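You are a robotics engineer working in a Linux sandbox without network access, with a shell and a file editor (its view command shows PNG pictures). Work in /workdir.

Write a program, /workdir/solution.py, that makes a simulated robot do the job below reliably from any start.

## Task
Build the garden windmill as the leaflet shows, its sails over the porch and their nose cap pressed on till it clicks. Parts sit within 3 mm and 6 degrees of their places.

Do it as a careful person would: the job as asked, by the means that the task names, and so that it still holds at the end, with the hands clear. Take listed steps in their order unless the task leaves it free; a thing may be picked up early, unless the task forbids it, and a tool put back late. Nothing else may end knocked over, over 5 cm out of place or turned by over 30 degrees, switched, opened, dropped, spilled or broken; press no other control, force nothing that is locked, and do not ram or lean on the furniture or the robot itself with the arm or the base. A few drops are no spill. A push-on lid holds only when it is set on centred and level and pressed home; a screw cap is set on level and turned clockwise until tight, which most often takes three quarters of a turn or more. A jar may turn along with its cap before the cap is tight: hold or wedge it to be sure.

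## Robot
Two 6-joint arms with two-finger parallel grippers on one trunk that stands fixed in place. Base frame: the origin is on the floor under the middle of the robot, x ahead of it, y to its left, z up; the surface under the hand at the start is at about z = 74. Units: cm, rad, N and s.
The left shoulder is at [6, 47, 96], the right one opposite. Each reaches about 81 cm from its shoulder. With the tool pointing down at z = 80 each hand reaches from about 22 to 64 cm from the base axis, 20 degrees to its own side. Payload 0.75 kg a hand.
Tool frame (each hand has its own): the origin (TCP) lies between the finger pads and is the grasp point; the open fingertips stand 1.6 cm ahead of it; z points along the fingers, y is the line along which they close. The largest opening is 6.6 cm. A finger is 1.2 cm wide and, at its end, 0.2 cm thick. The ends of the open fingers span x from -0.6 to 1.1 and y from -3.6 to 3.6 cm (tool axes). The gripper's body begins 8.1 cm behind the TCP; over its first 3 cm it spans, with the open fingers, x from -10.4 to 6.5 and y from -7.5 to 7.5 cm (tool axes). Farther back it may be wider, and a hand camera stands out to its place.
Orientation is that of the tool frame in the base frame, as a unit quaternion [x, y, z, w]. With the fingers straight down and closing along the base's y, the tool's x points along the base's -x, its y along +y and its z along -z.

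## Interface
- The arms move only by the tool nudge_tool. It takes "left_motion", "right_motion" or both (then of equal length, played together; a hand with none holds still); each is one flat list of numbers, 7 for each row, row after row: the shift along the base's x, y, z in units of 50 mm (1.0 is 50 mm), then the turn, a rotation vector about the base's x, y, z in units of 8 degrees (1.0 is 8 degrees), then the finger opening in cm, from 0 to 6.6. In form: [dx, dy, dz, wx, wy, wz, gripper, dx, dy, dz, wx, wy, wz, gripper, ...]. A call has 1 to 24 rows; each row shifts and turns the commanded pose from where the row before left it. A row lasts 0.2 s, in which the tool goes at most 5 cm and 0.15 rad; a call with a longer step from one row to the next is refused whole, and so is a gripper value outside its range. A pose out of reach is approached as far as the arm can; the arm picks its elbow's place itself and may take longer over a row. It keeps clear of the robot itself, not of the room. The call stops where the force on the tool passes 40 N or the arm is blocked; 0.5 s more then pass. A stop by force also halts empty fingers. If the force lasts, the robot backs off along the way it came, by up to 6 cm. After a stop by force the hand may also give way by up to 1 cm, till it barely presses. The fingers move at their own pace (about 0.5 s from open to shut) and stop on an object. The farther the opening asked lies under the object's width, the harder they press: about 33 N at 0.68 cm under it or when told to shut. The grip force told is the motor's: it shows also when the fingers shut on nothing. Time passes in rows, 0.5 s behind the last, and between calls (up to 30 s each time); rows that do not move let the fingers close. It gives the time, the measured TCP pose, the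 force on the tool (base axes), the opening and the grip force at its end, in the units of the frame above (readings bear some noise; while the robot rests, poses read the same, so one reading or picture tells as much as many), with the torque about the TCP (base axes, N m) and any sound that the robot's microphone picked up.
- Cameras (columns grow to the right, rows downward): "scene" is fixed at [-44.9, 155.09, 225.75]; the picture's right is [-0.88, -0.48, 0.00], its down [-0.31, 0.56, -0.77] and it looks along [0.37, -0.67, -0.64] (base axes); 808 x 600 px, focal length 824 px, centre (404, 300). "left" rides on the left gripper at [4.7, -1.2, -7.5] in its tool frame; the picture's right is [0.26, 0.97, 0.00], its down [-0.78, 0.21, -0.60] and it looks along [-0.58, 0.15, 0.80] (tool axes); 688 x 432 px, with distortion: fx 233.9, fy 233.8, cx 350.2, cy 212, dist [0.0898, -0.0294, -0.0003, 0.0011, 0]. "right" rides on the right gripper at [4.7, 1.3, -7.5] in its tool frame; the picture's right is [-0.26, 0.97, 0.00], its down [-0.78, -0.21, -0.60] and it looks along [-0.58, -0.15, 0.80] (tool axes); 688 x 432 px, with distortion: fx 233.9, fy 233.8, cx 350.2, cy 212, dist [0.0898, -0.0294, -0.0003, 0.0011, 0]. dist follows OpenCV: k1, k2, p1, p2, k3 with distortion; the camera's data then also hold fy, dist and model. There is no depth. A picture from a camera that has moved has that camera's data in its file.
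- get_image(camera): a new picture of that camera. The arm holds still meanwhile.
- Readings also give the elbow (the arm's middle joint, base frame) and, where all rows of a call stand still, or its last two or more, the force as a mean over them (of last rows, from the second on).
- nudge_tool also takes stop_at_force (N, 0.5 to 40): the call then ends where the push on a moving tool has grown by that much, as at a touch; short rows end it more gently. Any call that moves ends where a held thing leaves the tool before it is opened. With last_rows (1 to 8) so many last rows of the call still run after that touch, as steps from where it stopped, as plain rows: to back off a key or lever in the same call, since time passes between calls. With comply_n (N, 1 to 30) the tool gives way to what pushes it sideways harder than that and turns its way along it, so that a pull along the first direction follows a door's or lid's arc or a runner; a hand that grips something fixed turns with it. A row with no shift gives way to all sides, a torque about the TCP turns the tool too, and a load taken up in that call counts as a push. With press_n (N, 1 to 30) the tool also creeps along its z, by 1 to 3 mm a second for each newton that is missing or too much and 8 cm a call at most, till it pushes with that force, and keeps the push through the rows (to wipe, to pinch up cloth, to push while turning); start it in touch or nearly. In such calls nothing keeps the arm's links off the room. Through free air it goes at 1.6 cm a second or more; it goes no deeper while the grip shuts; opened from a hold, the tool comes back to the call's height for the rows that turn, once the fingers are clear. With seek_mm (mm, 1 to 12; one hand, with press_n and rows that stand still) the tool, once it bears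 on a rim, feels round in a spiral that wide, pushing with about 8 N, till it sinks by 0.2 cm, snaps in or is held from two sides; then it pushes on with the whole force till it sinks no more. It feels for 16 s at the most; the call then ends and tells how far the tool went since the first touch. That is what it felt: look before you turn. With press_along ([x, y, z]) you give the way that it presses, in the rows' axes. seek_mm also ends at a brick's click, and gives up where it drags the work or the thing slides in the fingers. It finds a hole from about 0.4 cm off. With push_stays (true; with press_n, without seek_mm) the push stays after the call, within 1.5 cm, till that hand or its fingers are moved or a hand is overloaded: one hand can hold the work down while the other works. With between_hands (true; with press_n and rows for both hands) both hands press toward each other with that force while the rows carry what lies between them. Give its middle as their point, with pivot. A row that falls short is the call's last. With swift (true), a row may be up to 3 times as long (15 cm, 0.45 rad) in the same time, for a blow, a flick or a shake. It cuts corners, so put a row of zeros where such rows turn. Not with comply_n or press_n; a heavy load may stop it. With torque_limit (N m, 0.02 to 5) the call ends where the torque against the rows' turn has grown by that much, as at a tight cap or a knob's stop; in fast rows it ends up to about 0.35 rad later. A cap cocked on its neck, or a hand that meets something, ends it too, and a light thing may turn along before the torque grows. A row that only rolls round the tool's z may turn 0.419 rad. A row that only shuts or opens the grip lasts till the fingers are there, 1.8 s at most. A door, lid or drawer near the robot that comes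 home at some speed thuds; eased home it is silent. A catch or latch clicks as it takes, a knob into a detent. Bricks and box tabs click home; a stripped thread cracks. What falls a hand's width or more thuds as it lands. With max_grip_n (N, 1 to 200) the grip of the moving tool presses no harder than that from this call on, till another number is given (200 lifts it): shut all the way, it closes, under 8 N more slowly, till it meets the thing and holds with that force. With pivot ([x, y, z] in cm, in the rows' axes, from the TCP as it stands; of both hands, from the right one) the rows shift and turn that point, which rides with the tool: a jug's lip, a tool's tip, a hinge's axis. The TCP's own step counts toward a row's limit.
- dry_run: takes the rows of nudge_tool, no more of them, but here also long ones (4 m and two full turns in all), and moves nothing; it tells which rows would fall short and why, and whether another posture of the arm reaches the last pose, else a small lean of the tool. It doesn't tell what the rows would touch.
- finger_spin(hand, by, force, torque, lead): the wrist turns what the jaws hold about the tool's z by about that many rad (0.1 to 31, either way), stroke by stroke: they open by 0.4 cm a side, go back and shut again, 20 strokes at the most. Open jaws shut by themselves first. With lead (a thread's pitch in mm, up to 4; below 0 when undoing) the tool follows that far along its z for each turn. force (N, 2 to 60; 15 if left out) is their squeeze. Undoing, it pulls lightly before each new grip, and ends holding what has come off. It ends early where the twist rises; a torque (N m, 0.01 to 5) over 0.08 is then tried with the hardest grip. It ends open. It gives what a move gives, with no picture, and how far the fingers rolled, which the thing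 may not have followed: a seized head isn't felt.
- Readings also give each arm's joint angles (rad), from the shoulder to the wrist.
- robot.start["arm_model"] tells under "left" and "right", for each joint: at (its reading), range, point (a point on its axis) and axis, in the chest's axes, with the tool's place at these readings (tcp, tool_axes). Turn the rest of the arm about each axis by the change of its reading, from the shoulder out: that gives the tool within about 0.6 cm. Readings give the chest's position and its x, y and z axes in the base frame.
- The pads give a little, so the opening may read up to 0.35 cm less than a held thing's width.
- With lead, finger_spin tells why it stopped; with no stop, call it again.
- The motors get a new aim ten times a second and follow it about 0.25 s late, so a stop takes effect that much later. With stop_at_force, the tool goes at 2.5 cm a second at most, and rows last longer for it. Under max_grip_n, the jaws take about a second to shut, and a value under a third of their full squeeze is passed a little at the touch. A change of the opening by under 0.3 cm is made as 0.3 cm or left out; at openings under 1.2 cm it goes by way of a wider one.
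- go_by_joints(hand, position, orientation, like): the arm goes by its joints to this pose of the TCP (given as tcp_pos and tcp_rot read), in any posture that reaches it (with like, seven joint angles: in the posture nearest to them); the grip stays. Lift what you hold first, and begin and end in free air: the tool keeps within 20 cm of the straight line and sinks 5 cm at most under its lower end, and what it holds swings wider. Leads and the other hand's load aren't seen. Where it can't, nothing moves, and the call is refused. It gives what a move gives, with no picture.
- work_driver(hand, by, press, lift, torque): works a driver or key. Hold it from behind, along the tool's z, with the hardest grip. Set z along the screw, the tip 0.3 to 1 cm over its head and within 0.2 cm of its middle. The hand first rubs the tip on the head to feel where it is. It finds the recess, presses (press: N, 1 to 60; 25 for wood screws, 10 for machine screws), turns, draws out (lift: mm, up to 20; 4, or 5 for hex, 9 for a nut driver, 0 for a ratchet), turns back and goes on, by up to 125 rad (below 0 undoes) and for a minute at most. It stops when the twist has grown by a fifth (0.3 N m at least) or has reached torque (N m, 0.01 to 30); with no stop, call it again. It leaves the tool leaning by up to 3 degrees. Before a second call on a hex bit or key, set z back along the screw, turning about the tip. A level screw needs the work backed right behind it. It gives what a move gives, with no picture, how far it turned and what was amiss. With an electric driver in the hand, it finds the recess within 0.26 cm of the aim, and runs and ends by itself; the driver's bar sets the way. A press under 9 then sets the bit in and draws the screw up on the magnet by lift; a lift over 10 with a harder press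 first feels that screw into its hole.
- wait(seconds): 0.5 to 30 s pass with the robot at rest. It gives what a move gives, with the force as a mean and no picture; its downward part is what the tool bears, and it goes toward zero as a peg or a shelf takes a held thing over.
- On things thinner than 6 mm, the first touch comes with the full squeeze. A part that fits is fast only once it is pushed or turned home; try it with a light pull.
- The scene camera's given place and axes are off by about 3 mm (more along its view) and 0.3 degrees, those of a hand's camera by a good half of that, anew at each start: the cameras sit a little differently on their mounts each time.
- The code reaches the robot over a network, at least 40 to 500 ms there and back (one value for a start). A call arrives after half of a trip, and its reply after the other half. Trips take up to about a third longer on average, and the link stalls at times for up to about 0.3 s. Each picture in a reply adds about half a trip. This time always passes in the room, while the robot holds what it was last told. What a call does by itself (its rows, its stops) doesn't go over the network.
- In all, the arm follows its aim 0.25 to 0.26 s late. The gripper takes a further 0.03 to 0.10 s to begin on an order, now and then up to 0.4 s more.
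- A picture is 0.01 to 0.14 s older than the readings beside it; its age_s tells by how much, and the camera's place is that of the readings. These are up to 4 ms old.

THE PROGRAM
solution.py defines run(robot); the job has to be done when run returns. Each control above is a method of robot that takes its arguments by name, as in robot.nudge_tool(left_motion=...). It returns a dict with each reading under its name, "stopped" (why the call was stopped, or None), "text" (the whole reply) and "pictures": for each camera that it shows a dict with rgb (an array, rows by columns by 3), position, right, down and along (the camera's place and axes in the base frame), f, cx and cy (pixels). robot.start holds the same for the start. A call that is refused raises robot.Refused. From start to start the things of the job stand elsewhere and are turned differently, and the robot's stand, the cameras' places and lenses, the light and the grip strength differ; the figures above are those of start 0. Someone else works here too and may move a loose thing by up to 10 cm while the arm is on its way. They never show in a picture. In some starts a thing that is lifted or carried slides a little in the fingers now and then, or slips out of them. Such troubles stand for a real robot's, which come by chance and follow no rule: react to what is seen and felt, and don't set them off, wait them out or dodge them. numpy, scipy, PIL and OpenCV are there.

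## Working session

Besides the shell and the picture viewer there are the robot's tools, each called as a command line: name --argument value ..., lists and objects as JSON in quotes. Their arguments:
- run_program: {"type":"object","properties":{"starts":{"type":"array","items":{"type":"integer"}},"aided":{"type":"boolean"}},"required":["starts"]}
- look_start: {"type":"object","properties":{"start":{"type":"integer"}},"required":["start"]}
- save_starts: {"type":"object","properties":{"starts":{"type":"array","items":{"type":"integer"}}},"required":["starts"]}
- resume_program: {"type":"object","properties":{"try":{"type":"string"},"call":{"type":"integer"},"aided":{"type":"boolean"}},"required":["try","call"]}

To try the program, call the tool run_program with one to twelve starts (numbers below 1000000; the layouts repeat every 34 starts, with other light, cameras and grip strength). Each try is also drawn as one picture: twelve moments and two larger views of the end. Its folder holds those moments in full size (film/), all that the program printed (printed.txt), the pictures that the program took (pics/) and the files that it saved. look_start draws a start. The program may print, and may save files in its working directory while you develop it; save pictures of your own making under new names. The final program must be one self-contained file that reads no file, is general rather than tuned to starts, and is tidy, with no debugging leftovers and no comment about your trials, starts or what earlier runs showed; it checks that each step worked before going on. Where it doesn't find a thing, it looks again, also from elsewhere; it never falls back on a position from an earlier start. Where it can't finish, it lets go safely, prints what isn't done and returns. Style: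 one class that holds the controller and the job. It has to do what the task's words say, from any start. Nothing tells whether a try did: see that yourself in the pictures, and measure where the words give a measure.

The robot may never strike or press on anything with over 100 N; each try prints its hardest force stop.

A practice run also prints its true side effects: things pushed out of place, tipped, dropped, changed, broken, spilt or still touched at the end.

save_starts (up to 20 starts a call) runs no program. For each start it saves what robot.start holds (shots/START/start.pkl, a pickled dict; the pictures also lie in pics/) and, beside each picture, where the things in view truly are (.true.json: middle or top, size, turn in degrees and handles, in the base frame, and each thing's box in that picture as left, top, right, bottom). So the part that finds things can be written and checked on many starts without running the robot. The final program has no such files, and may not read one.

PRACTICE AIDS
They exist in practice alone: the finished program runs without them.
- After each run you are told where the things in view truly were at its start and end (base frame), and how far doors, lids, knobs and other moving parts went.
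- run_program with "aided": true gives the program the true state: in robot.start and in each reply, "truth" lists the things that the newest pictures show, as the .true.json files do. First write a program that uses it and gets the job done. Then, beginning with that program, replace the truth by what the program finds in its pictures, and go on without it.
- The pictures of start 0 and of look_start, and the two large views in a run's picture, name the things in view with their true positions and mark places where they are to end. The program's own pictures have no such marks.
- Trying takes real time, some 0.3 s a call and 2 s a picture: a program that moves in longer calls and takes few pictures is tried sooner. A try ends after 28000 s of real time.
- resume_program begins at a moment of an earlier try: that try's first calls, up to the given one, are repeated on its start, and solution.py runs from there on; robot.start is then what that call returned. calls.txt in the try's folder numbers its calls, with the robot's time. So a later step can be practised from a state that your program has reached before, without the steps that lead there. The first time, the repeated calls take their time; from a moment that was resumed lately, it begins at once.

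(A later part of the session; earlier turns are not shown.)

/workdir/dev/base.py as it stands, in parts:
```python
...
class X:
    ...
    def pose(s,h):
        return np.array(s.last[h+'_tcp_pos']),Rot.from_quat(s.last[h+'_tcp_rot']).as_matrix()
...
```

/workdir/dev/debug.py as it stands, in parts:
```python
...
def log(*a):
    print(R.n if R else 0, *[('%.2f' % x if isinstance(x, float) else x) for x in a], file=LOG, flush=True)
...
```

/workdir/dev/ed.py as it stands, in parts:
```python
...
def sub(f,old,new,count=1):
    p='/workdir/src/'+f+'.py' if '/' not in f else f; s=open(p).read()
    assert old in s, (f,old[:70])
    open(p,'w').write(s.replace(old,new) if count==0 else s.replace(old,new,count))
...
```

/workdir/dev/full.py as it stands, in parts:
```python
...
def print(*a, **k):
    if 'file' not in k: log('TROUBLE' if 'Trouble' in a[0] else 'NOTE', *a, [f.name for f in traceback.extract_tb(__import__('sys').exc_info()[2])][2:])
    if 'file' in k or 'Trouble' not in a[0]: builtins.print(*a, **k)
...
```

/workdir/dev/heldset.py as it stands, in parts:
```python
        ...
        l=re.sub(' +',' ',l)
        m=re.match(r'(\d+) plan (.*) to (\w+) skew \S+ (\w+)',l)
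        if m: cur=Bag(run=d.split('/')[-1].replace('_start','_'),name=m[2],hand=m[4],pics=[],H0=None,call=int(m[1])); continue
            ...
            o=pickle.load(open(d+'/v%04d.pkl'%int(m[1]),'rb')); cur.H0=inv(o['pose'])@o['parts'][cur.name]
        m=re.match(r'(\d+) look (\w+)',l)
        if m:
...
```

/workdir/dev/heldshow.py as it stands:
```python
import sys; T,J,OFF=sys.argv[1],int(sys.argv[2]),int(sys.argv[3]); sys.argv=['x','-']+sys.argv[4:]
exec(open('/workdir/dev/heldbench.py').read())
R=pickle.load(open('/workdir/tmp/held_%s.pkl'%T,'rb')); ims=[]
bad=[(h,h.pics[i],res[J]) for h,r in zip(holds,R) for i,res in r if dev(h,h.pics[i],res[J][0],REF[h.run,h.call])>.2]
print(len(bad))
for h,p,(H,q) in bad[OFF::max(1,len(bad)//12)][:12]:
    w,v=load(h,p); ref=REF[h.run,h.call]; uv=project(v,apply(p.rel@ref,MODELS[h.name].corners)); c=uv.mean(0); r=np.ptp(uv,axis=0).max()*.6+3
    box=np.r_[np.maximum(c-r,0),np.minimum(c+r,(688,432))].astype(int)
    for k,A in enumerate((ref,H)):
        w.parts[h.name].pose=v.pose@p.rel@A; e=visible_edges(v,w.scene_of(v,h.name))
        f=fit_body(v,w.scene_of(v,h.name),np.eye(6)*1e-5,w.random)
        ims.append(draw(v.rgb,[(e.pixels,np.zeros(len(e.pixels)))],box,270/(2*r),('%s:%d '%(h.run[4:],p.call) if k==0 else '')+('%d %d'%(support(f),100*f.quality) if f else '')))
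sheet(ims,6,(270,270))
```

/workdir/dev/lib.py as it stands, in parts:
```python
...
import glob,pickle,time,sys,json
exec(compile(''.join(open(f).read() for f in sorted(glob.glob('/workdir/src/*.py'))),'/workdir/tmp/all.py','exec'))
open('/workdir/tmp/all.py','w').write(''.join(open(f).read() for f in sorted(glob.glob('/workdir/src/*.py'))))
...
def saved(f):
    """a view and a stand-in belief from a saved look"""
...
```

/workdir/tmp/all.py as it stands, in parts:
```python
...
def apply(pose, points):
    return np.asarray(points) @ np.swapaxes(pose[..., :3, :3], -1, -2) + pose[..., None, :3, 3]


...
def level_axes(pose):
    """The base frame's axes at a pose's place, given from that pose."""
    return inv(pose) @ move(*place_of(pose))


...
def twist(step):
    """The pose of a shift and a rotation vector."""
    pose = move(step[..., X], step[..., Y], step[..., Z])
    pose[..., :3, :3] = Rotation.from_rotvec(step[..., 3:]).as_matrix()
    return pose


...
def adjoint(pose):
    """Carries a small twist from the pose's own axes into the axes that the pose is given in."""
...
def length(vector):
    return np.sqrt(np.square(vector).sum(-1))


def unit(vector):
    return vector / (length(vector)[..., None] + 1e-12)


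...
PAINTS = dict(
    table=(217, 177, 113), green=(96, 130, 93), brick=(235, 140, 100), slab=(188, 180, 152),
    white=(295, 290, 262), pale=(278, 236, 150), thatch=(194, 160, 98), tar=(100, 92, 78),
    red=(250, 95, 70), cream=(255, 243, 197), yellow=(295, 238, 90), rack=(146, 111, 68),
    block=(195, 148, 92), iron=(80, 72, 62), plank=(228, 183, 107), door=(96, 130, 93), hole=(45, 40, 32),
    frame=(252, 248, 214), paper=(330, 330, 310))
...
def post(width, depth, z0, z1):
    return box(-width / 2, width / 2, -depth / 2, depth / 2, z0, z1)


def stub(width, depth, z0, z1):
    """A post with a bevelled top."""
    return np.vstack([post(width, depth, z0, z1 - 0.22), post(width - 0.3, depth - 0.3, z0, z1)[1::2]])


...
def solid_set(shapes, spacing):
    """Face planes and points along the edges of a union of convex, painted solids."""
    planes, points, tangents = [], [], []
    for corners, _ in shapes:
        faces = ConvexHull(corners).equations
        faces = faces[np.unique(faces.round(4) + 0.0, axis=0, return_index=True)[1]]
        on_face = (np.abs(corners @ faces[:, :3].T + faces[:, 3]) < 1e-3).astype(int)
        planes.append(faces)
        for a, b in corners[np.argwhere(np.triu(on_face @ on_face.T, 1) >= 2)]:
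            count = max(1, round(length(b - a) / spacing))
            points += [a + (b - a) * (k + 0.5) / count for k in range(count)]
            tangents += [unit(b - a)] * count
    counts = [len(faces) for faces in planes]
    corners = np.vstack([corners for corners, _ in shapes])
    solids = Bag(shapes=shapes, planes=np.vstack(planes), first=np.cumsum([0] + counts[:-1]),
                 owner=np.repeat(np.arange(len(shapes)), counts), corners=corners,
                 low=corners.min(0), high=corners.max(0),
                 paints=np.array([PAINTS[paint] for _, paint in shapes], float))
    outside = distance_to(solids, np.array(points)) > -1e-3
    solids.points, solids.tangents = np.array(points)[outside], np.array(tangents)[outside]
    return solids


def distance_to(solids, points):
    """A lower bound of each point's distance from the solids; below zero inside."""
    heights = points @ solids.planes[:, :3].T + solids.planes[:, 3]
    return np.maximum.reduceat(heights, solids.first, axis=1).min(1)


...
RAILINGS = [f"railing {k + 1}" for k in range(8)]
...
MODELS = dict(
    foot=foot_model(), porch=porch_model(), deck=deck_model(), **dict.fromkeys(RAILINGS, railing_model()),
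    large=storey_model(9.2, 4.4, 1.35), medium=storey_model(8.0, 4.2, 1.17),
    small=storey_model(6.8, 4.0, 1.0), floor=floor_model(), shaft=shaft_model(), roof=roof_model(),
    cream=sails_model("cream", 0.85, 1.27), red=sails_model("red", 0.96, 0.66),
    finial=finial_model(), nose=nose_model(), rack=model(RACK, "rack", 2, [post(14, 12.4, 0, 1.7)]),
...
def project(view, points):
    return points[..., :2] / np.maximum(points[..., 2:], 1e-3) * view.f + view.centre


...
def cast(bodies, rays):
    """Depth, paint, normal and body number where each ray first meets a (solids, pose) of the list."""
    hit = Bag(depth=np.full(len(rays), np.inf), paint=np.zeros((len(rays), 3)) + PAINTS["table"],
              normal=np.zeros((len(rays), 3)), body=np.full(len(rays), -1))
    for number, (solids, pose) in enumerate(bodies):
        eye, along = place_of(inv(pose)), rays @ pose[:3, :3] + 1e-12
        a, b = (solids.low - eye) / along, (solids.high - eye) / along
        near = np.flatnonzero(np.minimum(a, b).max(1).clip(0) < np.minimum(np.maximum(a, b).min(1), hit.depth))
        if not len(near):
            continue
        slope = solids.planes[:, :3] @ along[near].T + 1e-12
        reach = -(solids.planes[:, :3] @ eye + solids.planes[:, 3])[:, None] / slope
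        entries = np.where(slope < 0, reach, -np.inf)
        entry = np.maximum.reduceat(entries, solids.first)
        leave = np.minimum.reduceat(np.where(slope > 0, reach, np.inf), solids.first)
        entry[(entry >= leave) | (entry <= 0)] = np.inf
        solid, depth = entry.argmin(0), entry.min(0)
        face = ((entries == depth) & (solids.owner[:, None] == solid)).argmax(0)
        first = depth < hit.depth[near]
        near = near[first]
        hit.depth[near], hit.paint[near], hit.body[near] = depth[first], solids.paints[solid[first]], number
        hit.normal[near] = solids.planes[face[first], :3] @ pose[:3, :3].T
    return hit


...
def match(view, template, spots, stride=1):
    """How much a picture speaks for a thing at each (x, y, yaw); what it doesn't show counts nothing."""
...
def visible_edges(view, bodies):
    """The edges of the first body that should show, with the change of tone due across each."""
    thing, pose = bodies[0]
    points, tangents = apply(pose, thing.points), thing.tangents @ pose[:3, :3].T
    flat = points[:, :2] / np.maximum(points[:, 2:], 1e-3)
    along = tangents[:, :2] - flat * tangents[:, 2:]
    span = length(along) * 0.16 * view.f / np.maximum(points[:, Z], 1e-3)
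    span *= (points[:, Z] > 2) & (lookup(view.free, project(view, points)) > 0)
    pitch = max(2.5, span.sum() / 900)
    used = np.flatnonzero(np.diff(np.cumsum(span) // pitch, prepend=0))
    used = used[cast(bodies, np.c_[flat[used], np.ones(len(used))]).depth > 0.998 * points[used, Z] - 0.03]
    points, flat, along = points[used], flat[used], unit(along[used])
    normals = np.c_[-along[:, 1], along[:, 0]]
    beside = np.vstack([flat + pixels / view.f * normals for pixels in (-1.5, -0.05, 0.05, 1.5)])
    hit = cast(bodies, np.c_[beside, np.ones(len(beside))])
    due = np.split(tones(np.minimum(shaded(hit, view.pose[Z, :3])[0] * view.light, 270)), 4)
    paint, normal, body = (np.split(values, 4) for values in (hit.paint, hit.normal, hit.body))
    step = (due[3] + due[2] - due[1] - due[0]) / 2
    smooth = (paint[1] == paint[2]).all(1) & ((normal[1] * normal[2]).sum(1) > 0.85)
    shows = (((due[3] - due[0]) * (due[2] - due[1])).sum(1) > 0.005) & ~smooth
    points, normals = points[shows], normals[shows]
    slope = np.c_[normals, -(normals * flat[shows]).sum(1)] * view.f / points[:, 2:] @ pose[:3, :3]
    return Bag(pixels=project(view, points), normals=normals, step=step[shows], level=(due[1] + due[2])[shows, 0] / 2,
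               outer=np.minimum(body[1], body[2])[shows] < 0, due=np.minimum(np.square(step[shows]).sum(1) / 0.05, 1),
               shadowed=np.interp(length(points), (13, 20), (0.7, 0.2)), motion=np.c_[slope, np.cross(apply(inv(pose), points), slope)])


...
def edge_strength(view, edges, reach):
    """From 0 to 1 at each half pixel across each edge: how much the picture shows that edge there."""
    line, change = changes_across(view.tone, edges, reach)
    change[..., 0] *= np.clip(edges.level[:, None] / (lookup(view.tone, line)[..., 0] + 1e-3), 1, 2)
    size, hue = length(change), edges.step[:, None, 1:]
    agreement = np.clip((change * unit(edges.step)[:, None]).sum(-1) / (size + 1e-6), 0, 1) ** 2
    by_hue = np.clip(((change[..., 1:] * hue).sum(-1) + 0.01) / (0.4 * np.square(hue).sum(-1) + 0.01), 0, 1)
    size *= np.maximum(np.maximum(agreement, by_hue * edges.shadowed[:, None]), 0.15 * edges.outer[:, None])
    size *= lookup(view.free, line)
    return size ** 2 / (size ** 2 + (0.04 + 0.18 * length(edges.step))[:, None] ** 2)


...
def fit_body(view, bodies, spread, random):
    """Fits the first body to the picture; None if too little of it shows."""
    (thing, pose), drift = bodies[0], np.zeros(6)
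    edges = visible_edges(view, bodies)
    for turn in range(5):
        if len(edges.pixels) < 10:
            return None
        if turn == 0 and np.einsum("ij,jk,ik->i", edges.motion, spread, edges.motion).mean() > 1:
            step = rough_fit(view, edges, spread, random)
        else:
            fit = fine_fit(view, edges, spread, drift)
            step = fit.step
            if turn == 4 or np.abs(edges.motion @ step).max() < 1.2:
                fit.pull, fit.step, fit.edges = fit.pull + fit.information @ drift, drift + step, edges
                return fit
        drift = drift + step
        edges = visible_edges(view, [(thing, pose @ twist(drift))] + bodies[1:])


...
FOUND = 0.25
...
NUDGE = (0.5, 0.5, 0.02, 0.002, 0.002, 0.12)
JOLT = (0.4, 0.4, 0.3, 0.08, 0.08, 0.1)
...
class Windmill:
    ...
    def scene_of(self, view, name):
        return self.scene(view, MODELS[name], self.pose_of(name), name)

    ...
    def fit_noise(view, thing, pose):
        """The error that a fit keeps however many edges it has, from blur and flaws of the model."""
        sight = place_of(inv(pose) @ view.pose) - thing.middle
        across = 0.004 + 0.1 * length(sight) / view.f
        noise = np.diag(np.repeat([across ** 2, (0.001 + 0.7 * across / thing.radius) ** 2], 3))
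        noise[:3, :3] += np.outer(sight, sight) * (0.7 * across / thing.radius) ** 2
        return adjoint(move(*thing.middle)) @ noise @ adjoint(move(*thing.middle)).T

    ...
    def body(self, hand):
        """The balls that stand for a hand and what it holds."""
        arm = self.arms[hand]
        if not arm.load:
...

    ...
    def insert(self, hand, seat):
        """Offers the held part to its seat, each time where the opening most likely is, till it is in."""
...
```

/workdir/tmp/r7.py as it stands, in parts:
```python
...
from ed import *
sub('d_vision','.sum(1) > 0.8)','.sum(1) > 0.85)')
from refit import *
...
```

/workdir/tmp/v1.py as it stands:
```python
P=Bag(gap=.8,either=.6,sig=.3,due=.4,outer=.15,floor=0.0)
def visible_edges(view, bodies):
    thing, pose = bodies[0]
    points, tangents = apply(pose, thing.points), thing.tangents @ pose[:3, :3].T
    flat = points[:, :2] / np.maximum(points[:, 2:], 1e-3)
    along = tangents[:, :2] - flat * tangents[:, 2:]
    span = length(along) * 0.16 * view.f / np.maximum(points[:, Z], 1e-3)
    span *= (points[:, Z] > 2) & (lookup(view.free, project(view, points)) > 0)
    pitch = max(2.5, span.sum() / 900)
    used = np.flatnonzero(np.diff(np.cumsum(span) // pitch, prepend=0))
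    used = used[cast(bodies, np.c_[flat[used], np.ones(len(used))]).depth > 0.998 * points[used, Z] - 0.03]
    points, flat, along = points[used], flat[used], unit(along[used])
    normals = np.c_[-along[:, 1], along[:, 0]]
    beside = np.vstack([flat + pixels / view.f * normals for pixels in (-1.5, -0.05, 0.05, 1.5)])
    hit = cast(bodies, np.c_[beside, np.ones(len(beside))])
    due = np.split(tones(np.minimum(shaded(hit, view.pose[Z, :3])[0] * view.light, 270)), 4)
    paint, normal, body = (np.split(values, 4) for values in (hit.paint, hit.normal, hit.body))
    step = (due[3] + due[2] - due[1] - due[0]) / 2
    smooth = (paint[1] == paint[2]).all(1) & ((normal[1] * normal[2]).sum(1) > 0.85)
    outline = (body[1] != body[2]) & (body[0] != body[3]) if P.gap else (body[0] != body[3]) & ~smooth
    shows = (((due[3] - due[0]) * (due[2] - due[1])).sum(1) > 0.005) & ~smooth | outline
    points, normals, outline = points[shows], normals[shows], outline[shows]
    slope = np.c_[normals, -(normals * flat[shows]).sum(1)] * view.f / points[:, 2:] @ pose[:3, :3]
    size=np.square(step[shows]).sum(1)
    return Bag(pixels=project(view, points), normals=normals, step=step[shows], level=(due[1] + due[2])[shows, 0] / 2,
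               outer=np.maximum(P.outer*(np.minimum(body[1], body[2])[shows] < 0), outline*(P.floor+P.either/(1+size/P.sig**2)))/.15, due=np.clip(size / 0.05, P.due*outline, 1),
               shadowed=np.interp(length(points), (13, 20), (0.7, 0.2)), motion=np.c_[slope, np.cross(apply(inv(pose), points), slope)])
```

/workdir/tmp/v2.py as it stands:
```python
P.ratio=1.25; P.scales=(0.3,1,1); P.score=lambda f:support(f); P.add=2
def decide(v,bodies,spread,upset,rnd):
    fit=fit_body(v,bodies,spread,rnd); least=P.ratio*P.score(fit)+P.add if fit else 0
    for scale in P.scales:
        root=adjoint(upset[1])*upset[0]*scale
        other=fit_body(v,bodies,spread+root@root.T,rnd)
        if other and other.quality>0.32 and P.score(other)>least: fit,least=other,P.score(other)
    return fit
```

```bash
cd /workdir && cat > tmp/v3.py <<'EOF'
def remodel(k):
    PAINTS['shade']=tuple(np.multiply(PAINTS['white'],k))
    b=[(post(0.42,0.37,1.1,2.62)+(0.82*k,0,0),'white') for k in range(-3,4)]
    b+=[(post(0.01,0.36,1.1,2.62)+(0.82*k+0.41+s*0.198,0,0),'shade') for k in range(-3,3) for s in (1,-1)]
    sh=[(stub(5.4, 0.5, -1.1, 0) * (1, 1, -1), "white"), (post(5.4, 0.48, 2.62, 3.2), "white")]
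    m=MODELS['railing 1']; n=solid_set(sh+b,.16); n.points,n.tangents=m.points,m.tangents; vars(m).update(vars(n))
EOF
sed -i 's/    shows = (((due\[3\] - due\[0\])/    if P.crease: outline |= ~smooth \& ((normal[0] * normal[3]).sum(1) < 0.5)\n&/; s/floor=0.0)/floor=0.0,crease=0)/' tmp/v1.py
export PER=2; B="python dev/heldbench.py"; F="tmp/v1.py tmp/v2.py tmp/v3.py"
$B v3 $F 'P.floor=.6;P.either=.4;remodel(.45);P.ratio=1.15;P.add=1'; $B v3b $F 'P.floor=.6;P.either=.4;P.crease=1;P.ratio=1.15;P.add=1';  $B v3c $F 'P.floor=.6;P.either=.4;remodel(.45);P.ratio=1.25;P.add=.5;P.score=lambda f:f.quality*support(f)'
```

```text
v3 first 185 | still med 0.026 >.15 1.6% >.3 1.1% q 0.46 lost 1.6% | slid med 0.044 >.15 8.6% >.3 4.9% q 0.45 lost 3.2% 31s
v3 later 183 | still med 0.031 >.15 3.8% >.3 1.6% q 0.45 lost 0.5% | slid med 0.063 >.15 19.1% >.3 14.2% q 0.45 lost 7.7% 31s
v3b first 185 | still med 0.031 >.15 1.6% >.3 1.6% q 0.50 lost 1.1% | slid med 0.051 >.15 10.8% >.3 7.0% q 0.50 lost 3.2% 33s
v3b later 183 | still med 0.035 >.15 2.2% >.3 1.1% q 0.53 lost 0.0% | slid med 0.065 >.15 18.0% >.3 14.2% q 0.52 lost 3.3% 33s
v3c first 185 | still med 0.026 >.15 1.6% >.3 1.1% q 0.46 lost 1.6% | slid med 0.042 >.15 8.6% >.3 4.9% q 0.46 lost 3.2% 28s
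v3c later 183 | still med 0.031 >.15 3.3% >.3 1.6% q 0.45 lost 0.5% | slid med 0.060 >.15 17.5% >.3 13.1% q 0.45 lost 7.1% 28s
```

```bash
cd /workdir && B="python dev/heldbench.py"; F="tmp/v1.py tmp/v2.py tmp/v3.py"; S='P.floor=.6;P.either=.4;remodel(.45);P.ratio=1.25;P.add=.5;P.score=lambda f:f.quality*support(f)'
PER=5 SETREF=1 $B v3c $F "$S"; export PER=3;  $B v3c $F "$S"; $B v4 $F "$S;P.crease=1";  $B v4b $F "$S;P.floor=.3"; python dev/heldshow.py v3c 0 0 $F "$S"
```

```text
v3c first 185 | still med 0.026 >.15 1.6% >.3 1.1% q 0.46 lost 1.6% | slid med 0.042 >.15 8.6% >.3 4.9% q 0.46 lost 3.2% 67s
v3c later 714 | still med 0.035 >.15 2.5% >.3 1.1% q 0.47 lost 0.4% | slid med 0.058 >.15 12.6% >.3 7.6% q 0.47 lost 4.1% 67s
v3c first 185 | still med 0.028 >.15 1.1% >.3 0.5% q 0.46 lost 1.6% | slid med 0.041 >.15 7.0% >.3 4.9% q 0.46 lost 3.8% 39s
v3c later 366 | still med 0.031 >.15 1.6% >.3 0.5% q 0.47 lost 0.8% | slid med 0.054 >.15 12.6% >.3 9.0% q 0.47 lost 5.7% 39s
v4 first 185 | still med 0.031 >.15 1.1% >.3 0.5% q 0.53 lost 1.1% | slid med 0.051 >.15 9.2% >.3 4.9% q 0.53 lost 3.2% 42s
v4 later 366 | still med 0.034 >.15 1.1% >.3 0.5% q 0.53 lost 0.0% | slid med 0.057 >.15 12.0% >.3 8.5% q 0.53 lost 0.8% 42s
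v4b first 185 | still med 0.026 >.15 1.1% >.3 0.5% q 0.43 lost 2.2% | slid med 0.042 >.15 15.7% >.3 11.9% q 0.43 lost 12.4% 38s
v4b later 366 | still med 0.030 >.15 1.4% >.3 0.5% q 0.42 lost 1.6% | slid med 0.056 >.15 18.3% >.3 13.7% q 0.43 lost 10.7% 38s
5
```

View /workdir/tmp/a.png

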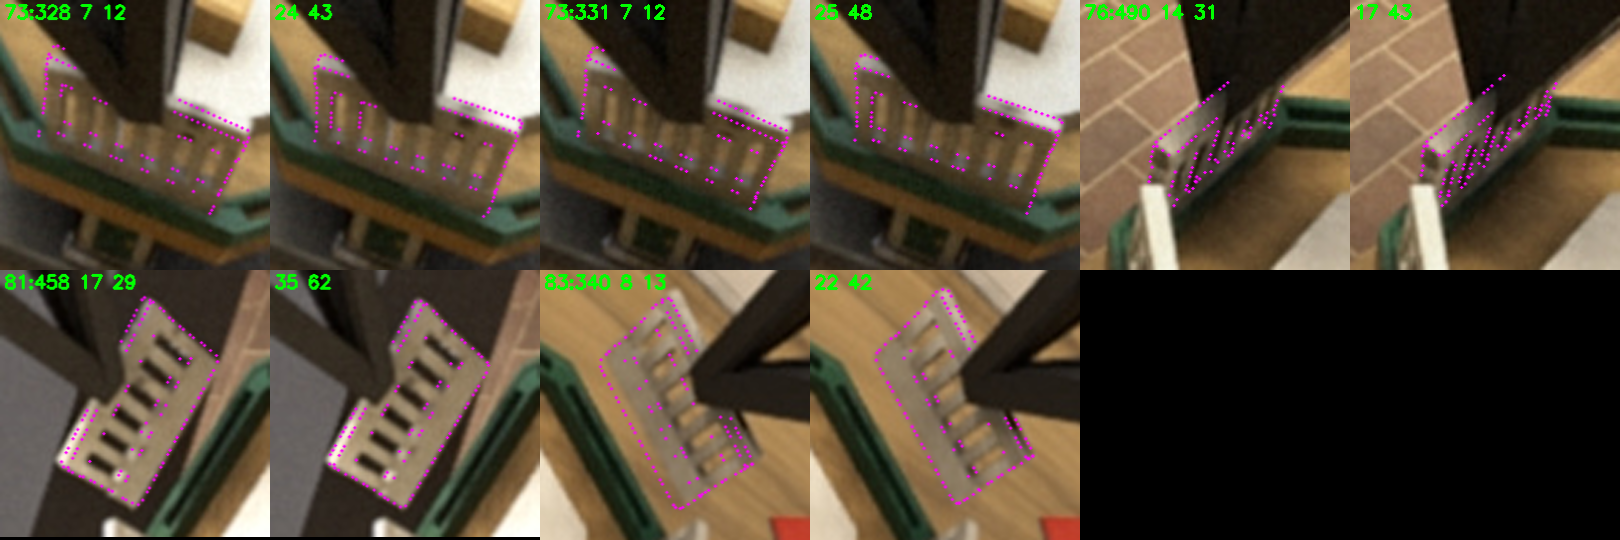

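```bash
cd /workdir && cp -r src tmp/src041 && cat dev/ed.py | head -30 && python - <<'EOF'
import sys; sys.path.insert(0,'dev'); from ed import *
sub('b_models','''                 low=corners.min(0), high=corners.max(0),
                 paints=np.array([PAINTS[paint] for _, paint in shapes], float))
''','''                 low=corners.min(0), high=corners.max(0),
                 paints=np.repeat([PAINTS[paint] for _, paint in shapes], counts, axis=0).astype(float))
    near, far = (distance_to(solids, middles + away * solids.planes[:, :3]) for away in (0.1, 0.45))
    solids.paints[(near > 0) & (far < 0)] *= 0.45
''')
sub('b_models','''    """Face planes and points along the edges of a union of convex, painted solids."""
    planes, points, tangents = [], [], []''','''    """Face planes and points along the edges of a union of convex, painted solids; faces in narrow gaps are darker."""
    planes, middles, points, tangents = [], [], [], []''')
sub('b_models','''        planes.append(faces)
''','''        planes.append(faces)
        middles += list(on_face.T @ corners / on_face.sum(0)[:, None])
''')
sub('d_vision','solids.paints[solid[first]], number','solids.paints[face[first]], number')
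EOF
python - <<'EOF'
exec(open('/workdir/dev/lib.py').read())
for n,m in MODELS.items():
    base=np.array([PAINTS[p] for _,p in m.shapes])[m.owner]; d=(m.paints!=base).any(1)
    if d.any() and n not in RAILINGS[1:]: print(n,d.sum(),len(d),m.planes[d][:3].round(1).tolist())
EOF
B="python dev/heldbench.py"; F="tmp/v1.py tmp/v2.py"; S='P.floor=.6;P.either=.4;P.ratio=1.25;P.add=.5;P.score=lambda f:f.quality*support(f)'
export PER=3;  $B v5 $F "$S"; $B v5b $F "$S;P.floor=1;P.either=0";  $B v5c $F "$S;P.floor=.7;P.either=0;P.due=.7"
```

```text
import re
def sub(f,old,new,count=1):
    p='/workdir/src/'+f+'.py' if '/' not in f else f; s=open(p).read()
    assert old in s, (f,old[:70])
    open(p,'w').write(s.replace(old,new) if count==0 else s.replace(old,new,count))
def put(f,new,after=None):
    """replace (or insert after `after`) each def in `new`"""
    p='/workdir/src/'+f+'.py'; s=open(p).read()
    ind=re.match(r'\n*( *)',new).group(1)
    def span(name):
        m=re.search(r'^(%s@\w+\n)?%sdef %s\(.*?(?=^%s\S|^\S|\Z)'%(ind,ind,name,ind),s,re.S|re.M)
        return m and m.span()
    for m in re.finditer(r'^(?:%s@\w+\n)?%sdef (\w+)\(.*?(?=^%s\S|\Z)'%(ind,ind,ind),new,re.S|re.M):
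        name=m.group(1); body=m.group(0).rstrip()+('\n\n' if ind else '\n\n\n'); sp=span(name)
        if sp: s=s[:sp[0]]+body+s[sp[1]:]
        else:
            e=span(after)[1] if after else len(s); s=s[:e]+body+s[e:]
        after=name
    open(p,'w').write(s)
def drop(f,name,ind='    '):
    p='/workdir/src/'+f+'.py'; s=open(p).read()
    m=re.search(r'^(%s@\w+\n)?%sdef %s\(.*?(?=^%s\S|^\S|\Z)'%(ind,ind,name,ind),s,re.S|re.M)
    open(p,'w').write(s[:m.start()]+s[m.end():])
railing 1 12 58 [[1.0, -0.0, -0.0, 2.2], [-1.0, -0.0, -0.0, -1.8], [1.0, -0.0, -0.0, 1.4]]
finial 12 114 [[-0.5, 0.0, -0.9, 2.2], [-0.4, -0.2, -0.9, 2.2], [-0.4, 0.2, -0.9, 2.2]]
v5 first 185 | still med 0.028 >.15 1.6% >.3 0.5% q 0.45 lost 2.2% | slid med 0.046 >.15 10.3% >.3 7.0% q 0.46 lost 5.9% 37s
v5 later 366 | still med 0.034 >.15 1.1% >.3 0.5% q 0.46 lost 0.5% | slid med 0.054 >.15 8.7% >.3 6.0% q 0.46 lost 3.6% 37s
v5b first 185 | still med 0.029 >.15 2.2% >.3 1.1% q 0.48 lost 0.5% | slid med 0.044 >.15 7.0% >.3 3.8% q 0.48 lost 2.7% 37s
v5b later 366 | still med 0.034 >.15 1.1% >.3 0.5% q 0.49 lost 0.0% | slid med 0.055 >.15 7.4% >.3 4.6% q 0.49 lost 1.4% 37s
v5c first 185 | still med 0.028 >.15 1.6% >.3 0.5% q 0.44 lost 2.2% | slid med 0.044 >.15 9.7% >.3 7.0% q 0.46 lost 6.5% 34s
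v5c later 366 | still med 0.034 >.15 1.4% >.3 0.5% q 0.45 lost 0.3% | slid med 0.055 >.15 10.9% >.3 7.7% q 0.45 lost 4.4% 34sTraceback (most recent call last):
  File "<stdin>", line 3, in <module>
AttributeError: 'types.SimpleNamespace' object has no attribute 'shapes'
```

```bash
cd /workdir && B="python dev/heldbench.py"; F="tmp/v1.py tmp/v2.py"; S='P.floor=1;P.either=0;P.ratio=1.25;P.add=.5;P.score=lambda f:f.quality*support(f)'
python dev/heldshow.py v5b 1 0 $F "$S"; export PER=4
for K in cream,red nose deck,small,floor,medium,roof,shaft,porch; do export KIND=$K; echo $K; SETREF=1 $B o0 >/dev/null; $B o0; $B o1 $F "$S"; $B o2 $F "$S;P.floor=.3;P.either=.7"; done
```

```text
35
cream,red
o0 first 44 | still med 0.017 >.15 0.0% >.3 0.0% q 0.44 lost 0.0% | slid med 0.030 >.15 9.1% >.3 2.3% q 0.43 lost 2.3% 25s
o0 later 132 | still med 0.020 >.15 0.0% >.3 0.0% q 0.44 lost 0.8% | slid med 0.053 >.15 22.0% >.3 7.6% q 0.42 lost 4.5% 25s
o1 first 44 | still med 0.017 >.15 0.0% >.3 0.0% q 0.49 lost 0.0% | slid med 0.031 >.15 2.3% >.3 0.0% q 0.49 lost 0.0% 23s
o1 later 132 | still med 0.022 >.15 0.8% >.3 0.0% q 0.48 lost 0.0% | slid med 0.048 >.15 14.4% >.3 5.3% q 0.47 lost 2.3% 23s
o2 first 44 | still med 0.017 >.15 0.0% >.3 0.0% q 0.46 lost 0.0% | slid med 0.032 >.15 4.5% >.3 2.3% q 0.46 lost 2.3% 23s
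o2 later 132 | still med 0.021 >.15 0.8% >.3 0.0% q 0.45 lost 0.8% | slid med 0.051 >.15 15.2% >.3 4.5% q 0.45 lost 3.8% 23s
nose
o0 first 22 | still med 0.024 >.15 0.0% >.3 0.0% q 0.63 lost 0.0% | slid med 0.058 >.15 4.5% >.3 0.0% q 0.56 lost 0.0% 2s
o0 later 66 | still med 0.019 >.15 0.0% >.3 0.0% q 0.59 lost 1.5% | slid med 0.082 >.15 30.3% >.3 7.6% q 0.52 lost 9.1% 2s
o1 first 22 | still med 0.025 >.15 0.0% >.3 0.0% q 0.67 lost 0.0% | slid med 0.047 >.15 0.0% >.3 0.0% q 0.67 lost 0.0% 2s
o1 later 66 | still med 0.021 >.15 0.0% >.3 0.0% q 0.66 lost 1.5% | slid med 0.066 >.15 12.1% >.3 1.5% q 0.67 lost 4.5% 2s
o2 first 22 | still med 0.025 >.15 0.0% >.3 0.0% q 0.64 lost 0.0% | slid med 0.051 >.15 0.0% >.3 0.0% q 0.63 lost 0.0% 2s
o2 later 66 | still med 0.020 >.15 0.0% >.3 0.0% q 0.60 lost 1.5% | slid med 0.057 >.15 15.2% >.3 1.5% q 0.63 lost 4.5% 2s
deck,small,floor,medium,roof,shaft,porch
o0 first 82 | still med 0.022 >.15 1.2% >.3 0.0% q 0.57 lost 0.0% | slid med 0.037 >.15 11.0% >.3 3.7% q 0.54 lost 0.0% 30s
o0 later 220 | still med 0.026 >.15 2.3% >.3 0.9% q 0.57 lost 0.0% | slid med 0.044 >.15 8.6% >.3 2.7% q 0.55 lost 0.5% 30s
o1 first 82 | still med 0.022 >.15 2.4% >.3 0.0% q 0.61 lost 0.0% | slid med 0.031 >.15 3.7% >.3 0.0% q 0.60 lost 0.0% 29s
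o1 later 220 | still med 0.028 >.15 3.2% >.3 0.9% q 0.60 lost 0.0% | slid med 0.044 >.15 5.0% >.3 0.9% q 0.60 lost 0.0% 29s
o2 first 82 | still med 0.022 >.15 2.4% >.3 0.0% q 0.59 lost 0.0% | slid med 0.033 >.15 3.7% >.3 0.0% q 0.57 lost 0.0% 29s
o2 later 220 | still med 0.027 >.15 2.7% >.3 0.9% q 0.58 lost 0.0% | slid med 0.041 >.15 6.8% >.3 2.3% q 0.57 lost 0.5% 29s
```

View /workdir/tmp/a.png

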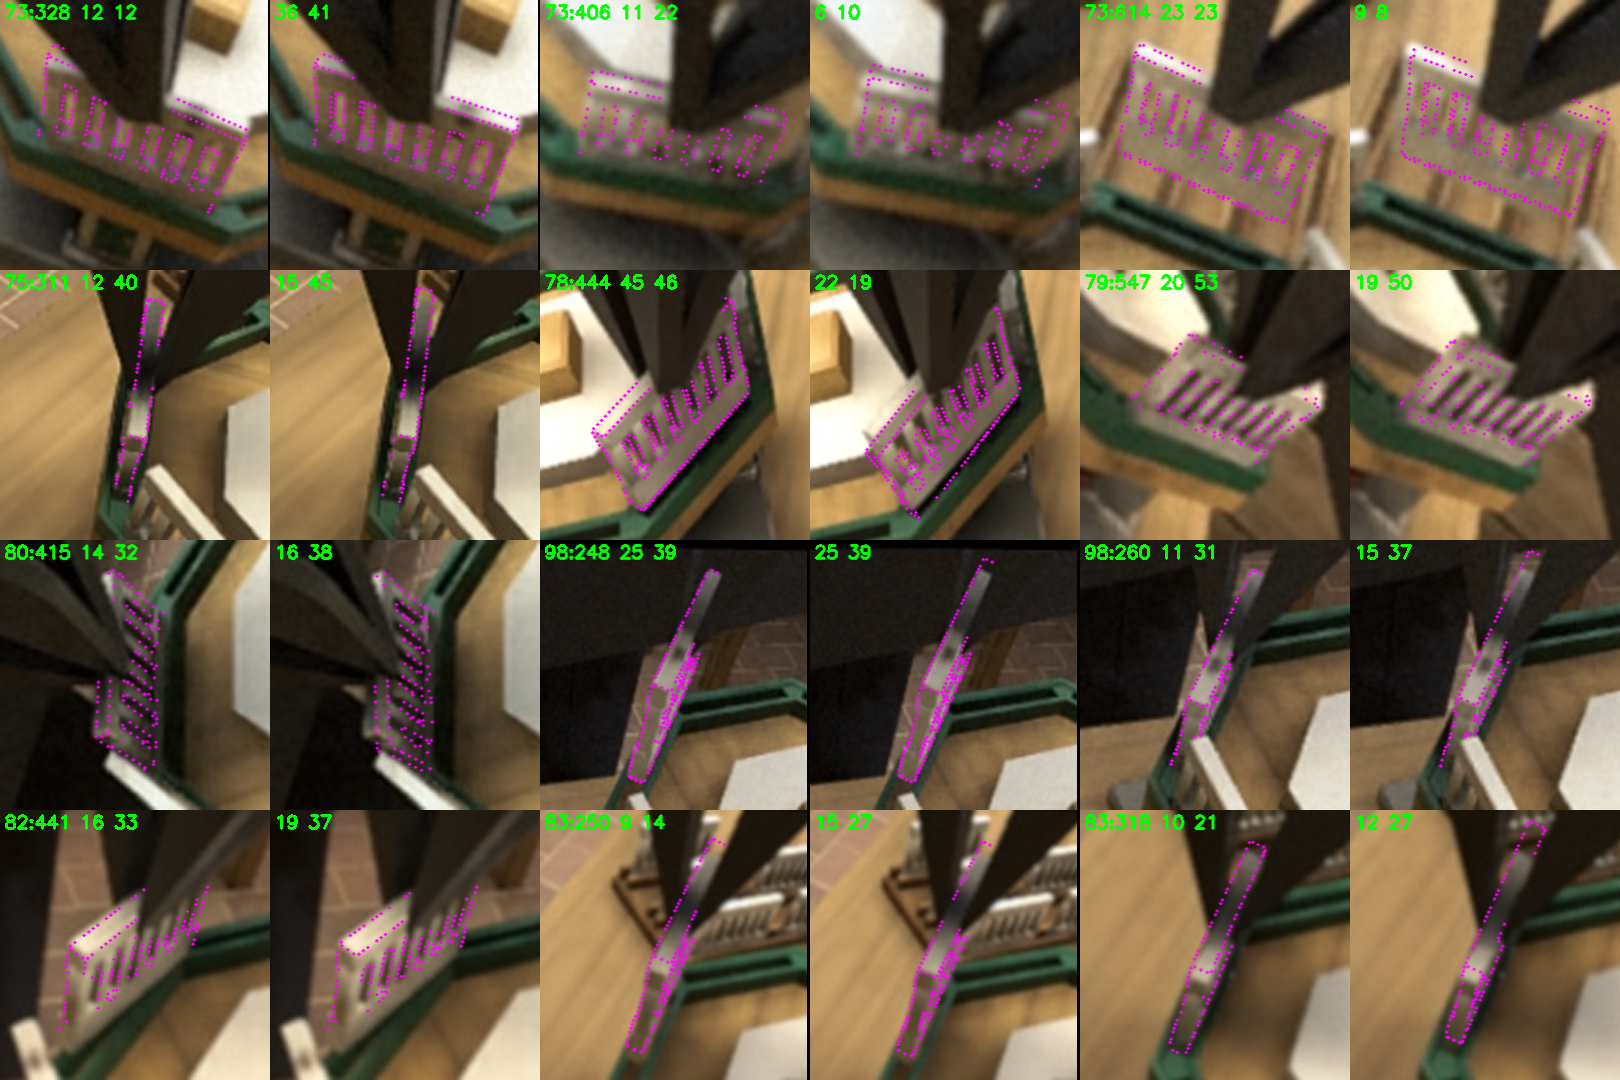

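```bash
cd /workdir && cat > dev/restbench.py <<'EOF'
import sys; T=sys.argv[1]; sys.argv=['x','-']+sys.argv[2:]
exec(open('/workdir/dev/heldbench.py').read()); import re,collections
items=[]
for f in sorted(glob.glob('/workdir/runs/04[01]_start*/log.txt')):
    run=f.split('/')[-2].replace('_start','_')
    if run[4:] in ('82','93','86'): continue
    L=[re.sub(' +',' ',l) for l in open(f)]; want=None
    for i,l in enumerate(L):
        m=re.match(r'(\d+) plan (.*) to ',l)
        if m: want=m[2]
        m=re.match(r'(\d+) look ',l)
        if m:
            last=int(m[1])
            if want and want not in RAILINGS[2:]: items.append((run,last,want,'rest'))
            want=None
        m=re.match(r'(\d+) left (.*) True',l)
        if m and m[2] not in RAILINGS[3:]: items.append((run,last,m[2],'seated'))
def one(k):
    run,c,n,kind=items[k]; w,v=saved('%s_%d'%(run,c)); rs=np.random.default_rng(k); ref=w.parts[n].pose; ax=level_axes(ref); out=[]
    for r in (0,rs.uniform(.3,.9),MODELS[n].radius*.7+rs.uniform(2,4)):
        a=rs.uniform(0,7); pose=w.parts[n].pose=ref@ax@twist(np.array([r*np.cos(a),r*np.sin(a),0,0,0,rs.uniform(-.12,.12)*min(r,4)]))@inv(ax)
        root=adjoint(ax)*(.06,.06,.04,.004,.004,.01)
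        fit=decide(v,w.scene_of(v,n),root@root.T+w.fit_noise(v,MODELS[n],pose),(NUDGE if kind=='rest' else JOLT,ax),w.random)
        a,b=(apply(inv(v.pose)@p,[MODELS[n].middle])[0] for p in (ref,pose@twist(fit.step) if fit else pose))
        out+=[fit.quality if fit else np.nan,length(np.cross(a-b,unit(a)))]
    return out
import multiprocessing as mp; t=time.time()
with mp.Pool(2) as Pl: R=np.array(Pl.map(one,range(len(items)),8))
pickle.dump((items,R),open('/workdir/tmp/rest_%s.pkl'%T,'wb'))
for kind in ('rest','seated'):
  for small in (0,1):
    e=R[[i[3]==kind and (MODELS[i[2]].radius<3)==small for i in items]]; e=e[np.isfinite(e[:,0])]
    print(T,kind,'small' if small else 'big  ',len(e),'true q',np.percentile(e[:,0],(2,10,50)),'off %.0f%%'%(100*(e[:,1]>.2).mean()),'| nudged miss %.0f%%'%(100*((e[:,3]>.2)|~(e[:,2]>FOUND)).mean()),'| absent q',np.nanpercentile(e[:,4],(50,90,98)),'found %.0f%% >.32 %.0f%%'%(100*((e[:,4]>FOUND)&(e[:,5]>.3)).mean(),100*((e[:,4]>.32)&(e[:,5]>.3)).mean()))
EOF
F="tmp/v1.py tmp/v2.py"; S='P.floor=1;P.either=0;P.ratio=1.25;P.add=.5;P.score=lambda f:f.quality*support(f)'
time python dev/restbench.py base; python dev/restbench.py free $F "$S"
```

```text
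base rest big   199 true q [0.37 0.44 0.56] off 0% | nudged miss 2% | absent q [0.01 0.03 0.07] found 0% >.32 0%
base rest small 172 true q [0.2  0.29 0.54] off 1% | nudged miss 30% | absent q [0.   0.05 0.37] found 3% >.32 3%
base seated big   195 true q [0.31 0.39 0.53] off 1% | nudged miss 9% | absent q [0.03 0.07 0.11] found 1% >.32 1%
base seated small 165 true q [0.28 0.37 0.51] off 1% | nudged miss 16% | absent q [0.02 0.06 0.1 ] found 1% >.32 1%
free rest big   199 true q [0.39 0.47 0.57] off 0% | nudged miss 2% | absent q [0.02 0.05 0.11] found 1% >.32 1%
free rest small 172 true q [0.28 0.37 0.57] off 1% | nudged miss 17% | absent q [0.01 0.09 0.43] found 6% >.32 6%
free seated big   195 true q [0.36 0.44 0.57] off 1% | nudged miss 2% | absent q [0.04 0.09 0.16] found 2% >.32 2%
free seated small 165 true q [0.39 0.44 0.56] off 1% | nudged miss 9% | absent q [0.05 0.1  0.16] found 1% >.32 1%
real	1m33.737s
user	3m0.551s
sys	0m2.013s
```

```bash
cd /workdir && python - <<'EOF'
import sys; sys.path.insert(0,'dev'); from ed import *
sub('d_vision','''    """The edges of the first body that should show, with the change of tone due across each."""''',
'''    """The edges of the first body that should show, with the change of tone due across each.

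    Across its outline any change will do, since neither shadows nor the background are known.
    """''')
sub('d_vision','''    shows = (((due[3] - due[0]) * (due[2] - due[1])).sum(1) > 0.005) & ~smooth
    points, normals = points[shows], normals[shows]
''','''    outline = (body[1] != body[2]) & (body[0] != body[3])
    shows = (((due[3] - due[0]) * (due[2] - due[1])).sum(1) > 0.005) & ~smooth | outline
    points, normals, step, outline = points[shows], normals[shows], step[shows], outline[shows]
''')
sub('d_vision','''    return Bag(pixels=project(view, points), normals=normals, step=step[shows], level=(due[1] + due[2])[shows, 0] / 2,
               outer=np.minimum(body[1], body[2])[shows] < 0, due=np.minimum(np.square(step[shows]).sum(1) / 0.05, 1),
''','''    return Bag(pixels=project(view, points), normals=normals, step=step, level=(due[1] + due[2])[shows, 0] / 2,
               outline=outline, due=np.clip(np.square(step).sum(1) / 0.05, 0.4 * outline, 1),
''')
sub('d_vision','0.15 * edges.outer[:, None])','edges.outline[:, None])')
sub('d_vision','fit.pull, fit.step, fit.edges = fit.pull + fit.information @ drift, drift + step, edges','fit.pull, fit.step = fit.pull + fit.information @ drift, drift + step')
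EOF
cat dev/det.py; grep -n "\.edges" dev/*.py | head -5
```

```text
from lib import *
from multiprocessing import Pool
args=[a for a in sys.argv[1:] if a.isdigit()]; show=[a for a in sys.argv[1:] if not a.isdigit()]
def one(s):
    t=time.time(); r=Fake(s); w=Windmill(r); views=[w.snap(h) for i in range(6) for h in HANDS]; M={}; C={}; cur=['foot']
    def trace(*a):
        if a[0]=='cand':
            C.setdefault(cur[0],[]).append(np.hstack(a[2:]))
            if cur[0] in show: print('  ',s,cur[0],np.hstack(a[2:]))
    w.trace=trace
    w.anchor_cameras(views); bad=[]
    for n in SEARCH_ORDER:
        cur[0]=n; f=w.discover(views,n,w.on_table)
        if not f: bad.append('no '+n)
        else:
            M[n]=(f.merit,f.score,f.quality,s)
            o=[(c[4]+.5*c[3],c[3],c[4],s) for c in C[n] if length(c[:2]-place_of(f.pose)[:2])>4]
            if o: M['false '+n]=max(o)
    w.learn_from(views,[n for n in w.parts if n!='leaflet'])
    for n,k in LOOKALIKES.items():
        if n in w.parts: w.face_right_way(views,n); M['flip '+n]=(1-w.reversible[n],0,0,s)
    for n,p in r.truth.items():
        if n in w.parts:
            d=place_of(w.pose_of(n))-place_of(p); a=wrap(yaw_of(w.pose_of(n))-yaw_of(p),2*np.pi/MODELS[n].turns)/DEG
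            if length(d)>1.9 or (abs(a)>4 and MODELS[n].turns<9): bad.append(f'{n} {d.round(1)} {a:.0f} rev={w.reversible.get(n)}')
    T=np.array([x['centre'] for c in ('scene','left','right') for x in (lambda t:t if isinstance(t,list) else t['things'])(json.load(open(f'/workdir/shots/{s}/pics/000_{c}.true.json'))) if 'rail' in x['name']])
    B=np.array([place_of(w.pose_of(n)) for n in RAILINGS])+place_of(r.truth['foot']-w.pose_of('foot'))
    e=length(T[:,None,:2]-B[:,:2]).min(1).max()
    if e>.6: bad.append('rack off %.1f'%e)
    if 'finial' in w.parts and w.pose_of('finial')[Z,Z]<.5: bad.append('lying')
    if bad: print(s,round(time.time()-t,1),bad,flush=True)
    return s,({n:(w.pose_of(n),w.parts[n].on) for n in w.parts},w.table),M,[overlay(w,views[k],1,label=str(s))[:340] for k in (2,3,9)] if args else []
res=Pool(2).map(one,list(map(int,args)) or range(34),1)
if not args:
    pickle.dump({r[0]:r[1] for r in res},open('/workdir/tmp/layouts.pkl','wb'))
    for n in SEARCH_ORDER:
        m=np.array(sorted(r[2][n] for r in res if n in r[2])); f=np.array(sorted(r[2].get('false '+n,(0,0,0,0)) for r in res))
        print('%-8s'%n,np.median(m,0)[:3],'worst',*m[:2],'false',*f[-2:])
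    for n in LOOKALIKES: print(n,[(round(x[0]),x[3]) for x in sorted(r[2]['flip '+n] for r in res if 'flip '+n in r[2])[:3]],end=' ')
else: sheet(sum([r[3] for r in res],[]),3,(660,330))
dev/q2.py:7:        e=fit.edges; P=e.pixels+e.normals*(e.motion@fit.step)[:,None]
```

```bash
cd /workdir/dev && cp ../tmp/layouts.pkl ../tmp/layouts_old.pkl; time python det.py 2>&1 | cut -c1-170
```

```text
0 11.9 ['rack off 0.7']
9 11.0 ['rack off 0.7']
10 10.5 ['rack off 0.9']
14 11.4 ['rack off 0.9']
18 10.8 ['rack off 0.8']
23 10.3 ['porch [ 0.4 -0.8  0. ] -95 rev=True']
22 11.0 ['porch [ 0.7 -0.6 -0. ] -69 rev=True']
25 11.4 ['rack off 1.2']
27 10.4 ['rack off 1.0']
28 10.8 ['lying']
red      [0.72 0.37 0.54] worst [ 0.63  0.29  0.48 33.  ] [ 0.65  0.34  0.48 25.  ] false [0.44 0.08 0.4  2.  ] [0.54 0.13 0.47 8.  ]
leaflet  [1.   0.44 0.79] worst [0.66 0.48 0.42 2.  ] [ 0.68  0.35  0.5  19.  ] false [ 1.04  0.46  0.81 33.  ] [ 1.07  0.45  0.85 17.  ]
deck     [0.57 0.31 0.41] worst [ 0.49  0.27  0.35 28.  ] [ 0.49  0.29  0.35 20.  ] false [0.13 0.16 0.06 2.  ] [ 0.14  0.15  0.07 31.  ]
rack     [0.73 0.39 0.54] worst [ 0.61  0.24  0.49 24.  ] [0.62 0.31 0.47 0.  ] false [0.45 0.18 0.36 9.  ] [ 0.56  0.33  0.4  19.  ]
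cream    [0.83 0.38 0.64] worst [ 0.73  0.35  0.55 25.  ] [ 0.76  0.3   0.6  28.  ] false [ 0.43  0.19  0.33 29.  ] [0.48 0.24 0.36 6.  ]
floor    [0.66 0.24 0.54] worst [ 0.54  0.17  0.45 25.  ] [ 0.57  0.2   0.47 24.  ] false [ 0.23  0.05  0.21 29.  ] [0.25 0.2  0.15 2.  ]
large    [0.74 0.24 0.61] worst [ 0.62  0.2   0.52 12.  ] [ 0.63  0.23  0.52 27.  ] false [0.36 0.2  0.26 5.  ] [ 0.4   0.16  0.32 33.  ]
medium   [0.74 0.24 0.61] worst [0.63 0.17 0.54 7.  ] [0.64 0.17 0.56 9.  ] false [0.41 0.22 0.3  3.  ] [0.43 0.25 0.3  5.  ]
small    [0.74 0.26 0.6 ] worst [ 0.62  0.24  0.5  17.  ] [ 0.63  0.23  0.51 24.  ] false [0.29 0.24 0.17 8.  ] [0.3 0.2 0.2 3. ]
roof     [0.84 0.46 0.6 ] worst [ 0.74  0.43  0.53 27.  ] [ 0.75  0.43  0.53 30.  ] false [ 0.34  0.3   0.19 24.  ] [ 0.35  0.33  0.18 21.  ]
block    [0.67 0.22 0.56] worst [ 0.54  0.24  0.42 25.  ] [ 0.55  0.19  0.46 26.  ] false [0.22 0.02 0.21 5.  ] [0.22 0.07 0.19 2.  ]
porch    [0.66 0.29 0.52] worst [ 0.34  0.25  0.22 22.  ] [ 0.38  0.29  0.24 23.  ] false [ 0.27  0.08  0.23 12.  ] [ 0.27  0.12  0.21 31.  ]
finial   [0.59 0.33 0.43] worst [0.45 0.21 0.35 3.  ] [0.5  0.35 0.32 2.  ] false [ 0.2   0.16  0.12 23.  ] [ 0.42  0.26  0.28 28.  ]
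nose     [0.7  0.32 0.55] worst [0.5  0.03 0.48 0.  ] [ 0.63  0.21  0.53 29.  ] false [0. 0. 0. 0.] [ 0.12  0.06  0.09 16.  ]
foot [(0, 3), (1, 0), (1, 1)] deck [(1, 0), (1, 1), (1, 2)] porch [(0, 0), (0, 1), (0, 2)] floor [(1, 0), (1, 1), (1, 2)] roof [(0, 9), (0, 11), (0, 14)] large [(1, 0), (
real	3m6.391s
user	5m52.799s
sys	0m11.841s
```

```bash
cd /workdir/dev && sed -i "s#glob.glob('/workdir/src/\*.py')#glob.glob(os.environ.get('SRC','/workdir/src')+'/*.py')#g" lib.py && SRC=/workdir/tmp/src041 python det.py 2>&1 | cut -c1-130 | grep -vE "^(leaflet|large|medium|small|roof|block|nose|floor|cream)"
```

```text
10 10.9 ['shaft [-0.3  0.5  0. ] 89 rev=None']
18 10.9 ['porch [ 0.2 -0.4  0. ] -180 rev=True']
28 11.0 ['lying']
red      [0.7  0.36 0.53] worst [ 0.59  0.29  0.45 33.  ] [ 0.63  0.34  0.46 25.  ] false [0.32 0.05 0.3  2.  ] [0.39 0.13 0.32 8.
deck     [0.55 0.31 0.41] worst [0.45 0.28 0.31 7.  ] [ 0.47  0.24  0.35 28.  ] false [0. 0. 0. 0.] [ 0.15  0.24  0.04 23.  ]
rack     [0.72 0.39 0.53] worst [ 0.57  0.23  0.46 24.  ] [0.63 0.32 0.46 0.  ] false [0.39 0.19 0.29 8.  ] [0.43 0.18 0.34 9.  ]
porch    [0.63 0.28 0.48] worst [0.34 0.14 0.27 0.  ] [0.43 0.16 0.35 6.  ] false [ 0.23  0.13  0.16 11.  ] [ 0.25  0.13  0.18 31.
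finial   [0.6  0.33 0.42] worst [0.39 0.14 0.32 6.  ] [0.45 0.2  0.35 3.  ] false [0. 0. 0. 0.] [ 0.17  0.02  0.16 16.  ]
foot [(0, 3), (1, 0), (1, 1)] deck [(1, 0), (1, 1), (1, 2)] porch [(0, 0), (0, 1), (0, 2)] floor [(1, 0), (1, 1), (1, 2)] roof [(0
```

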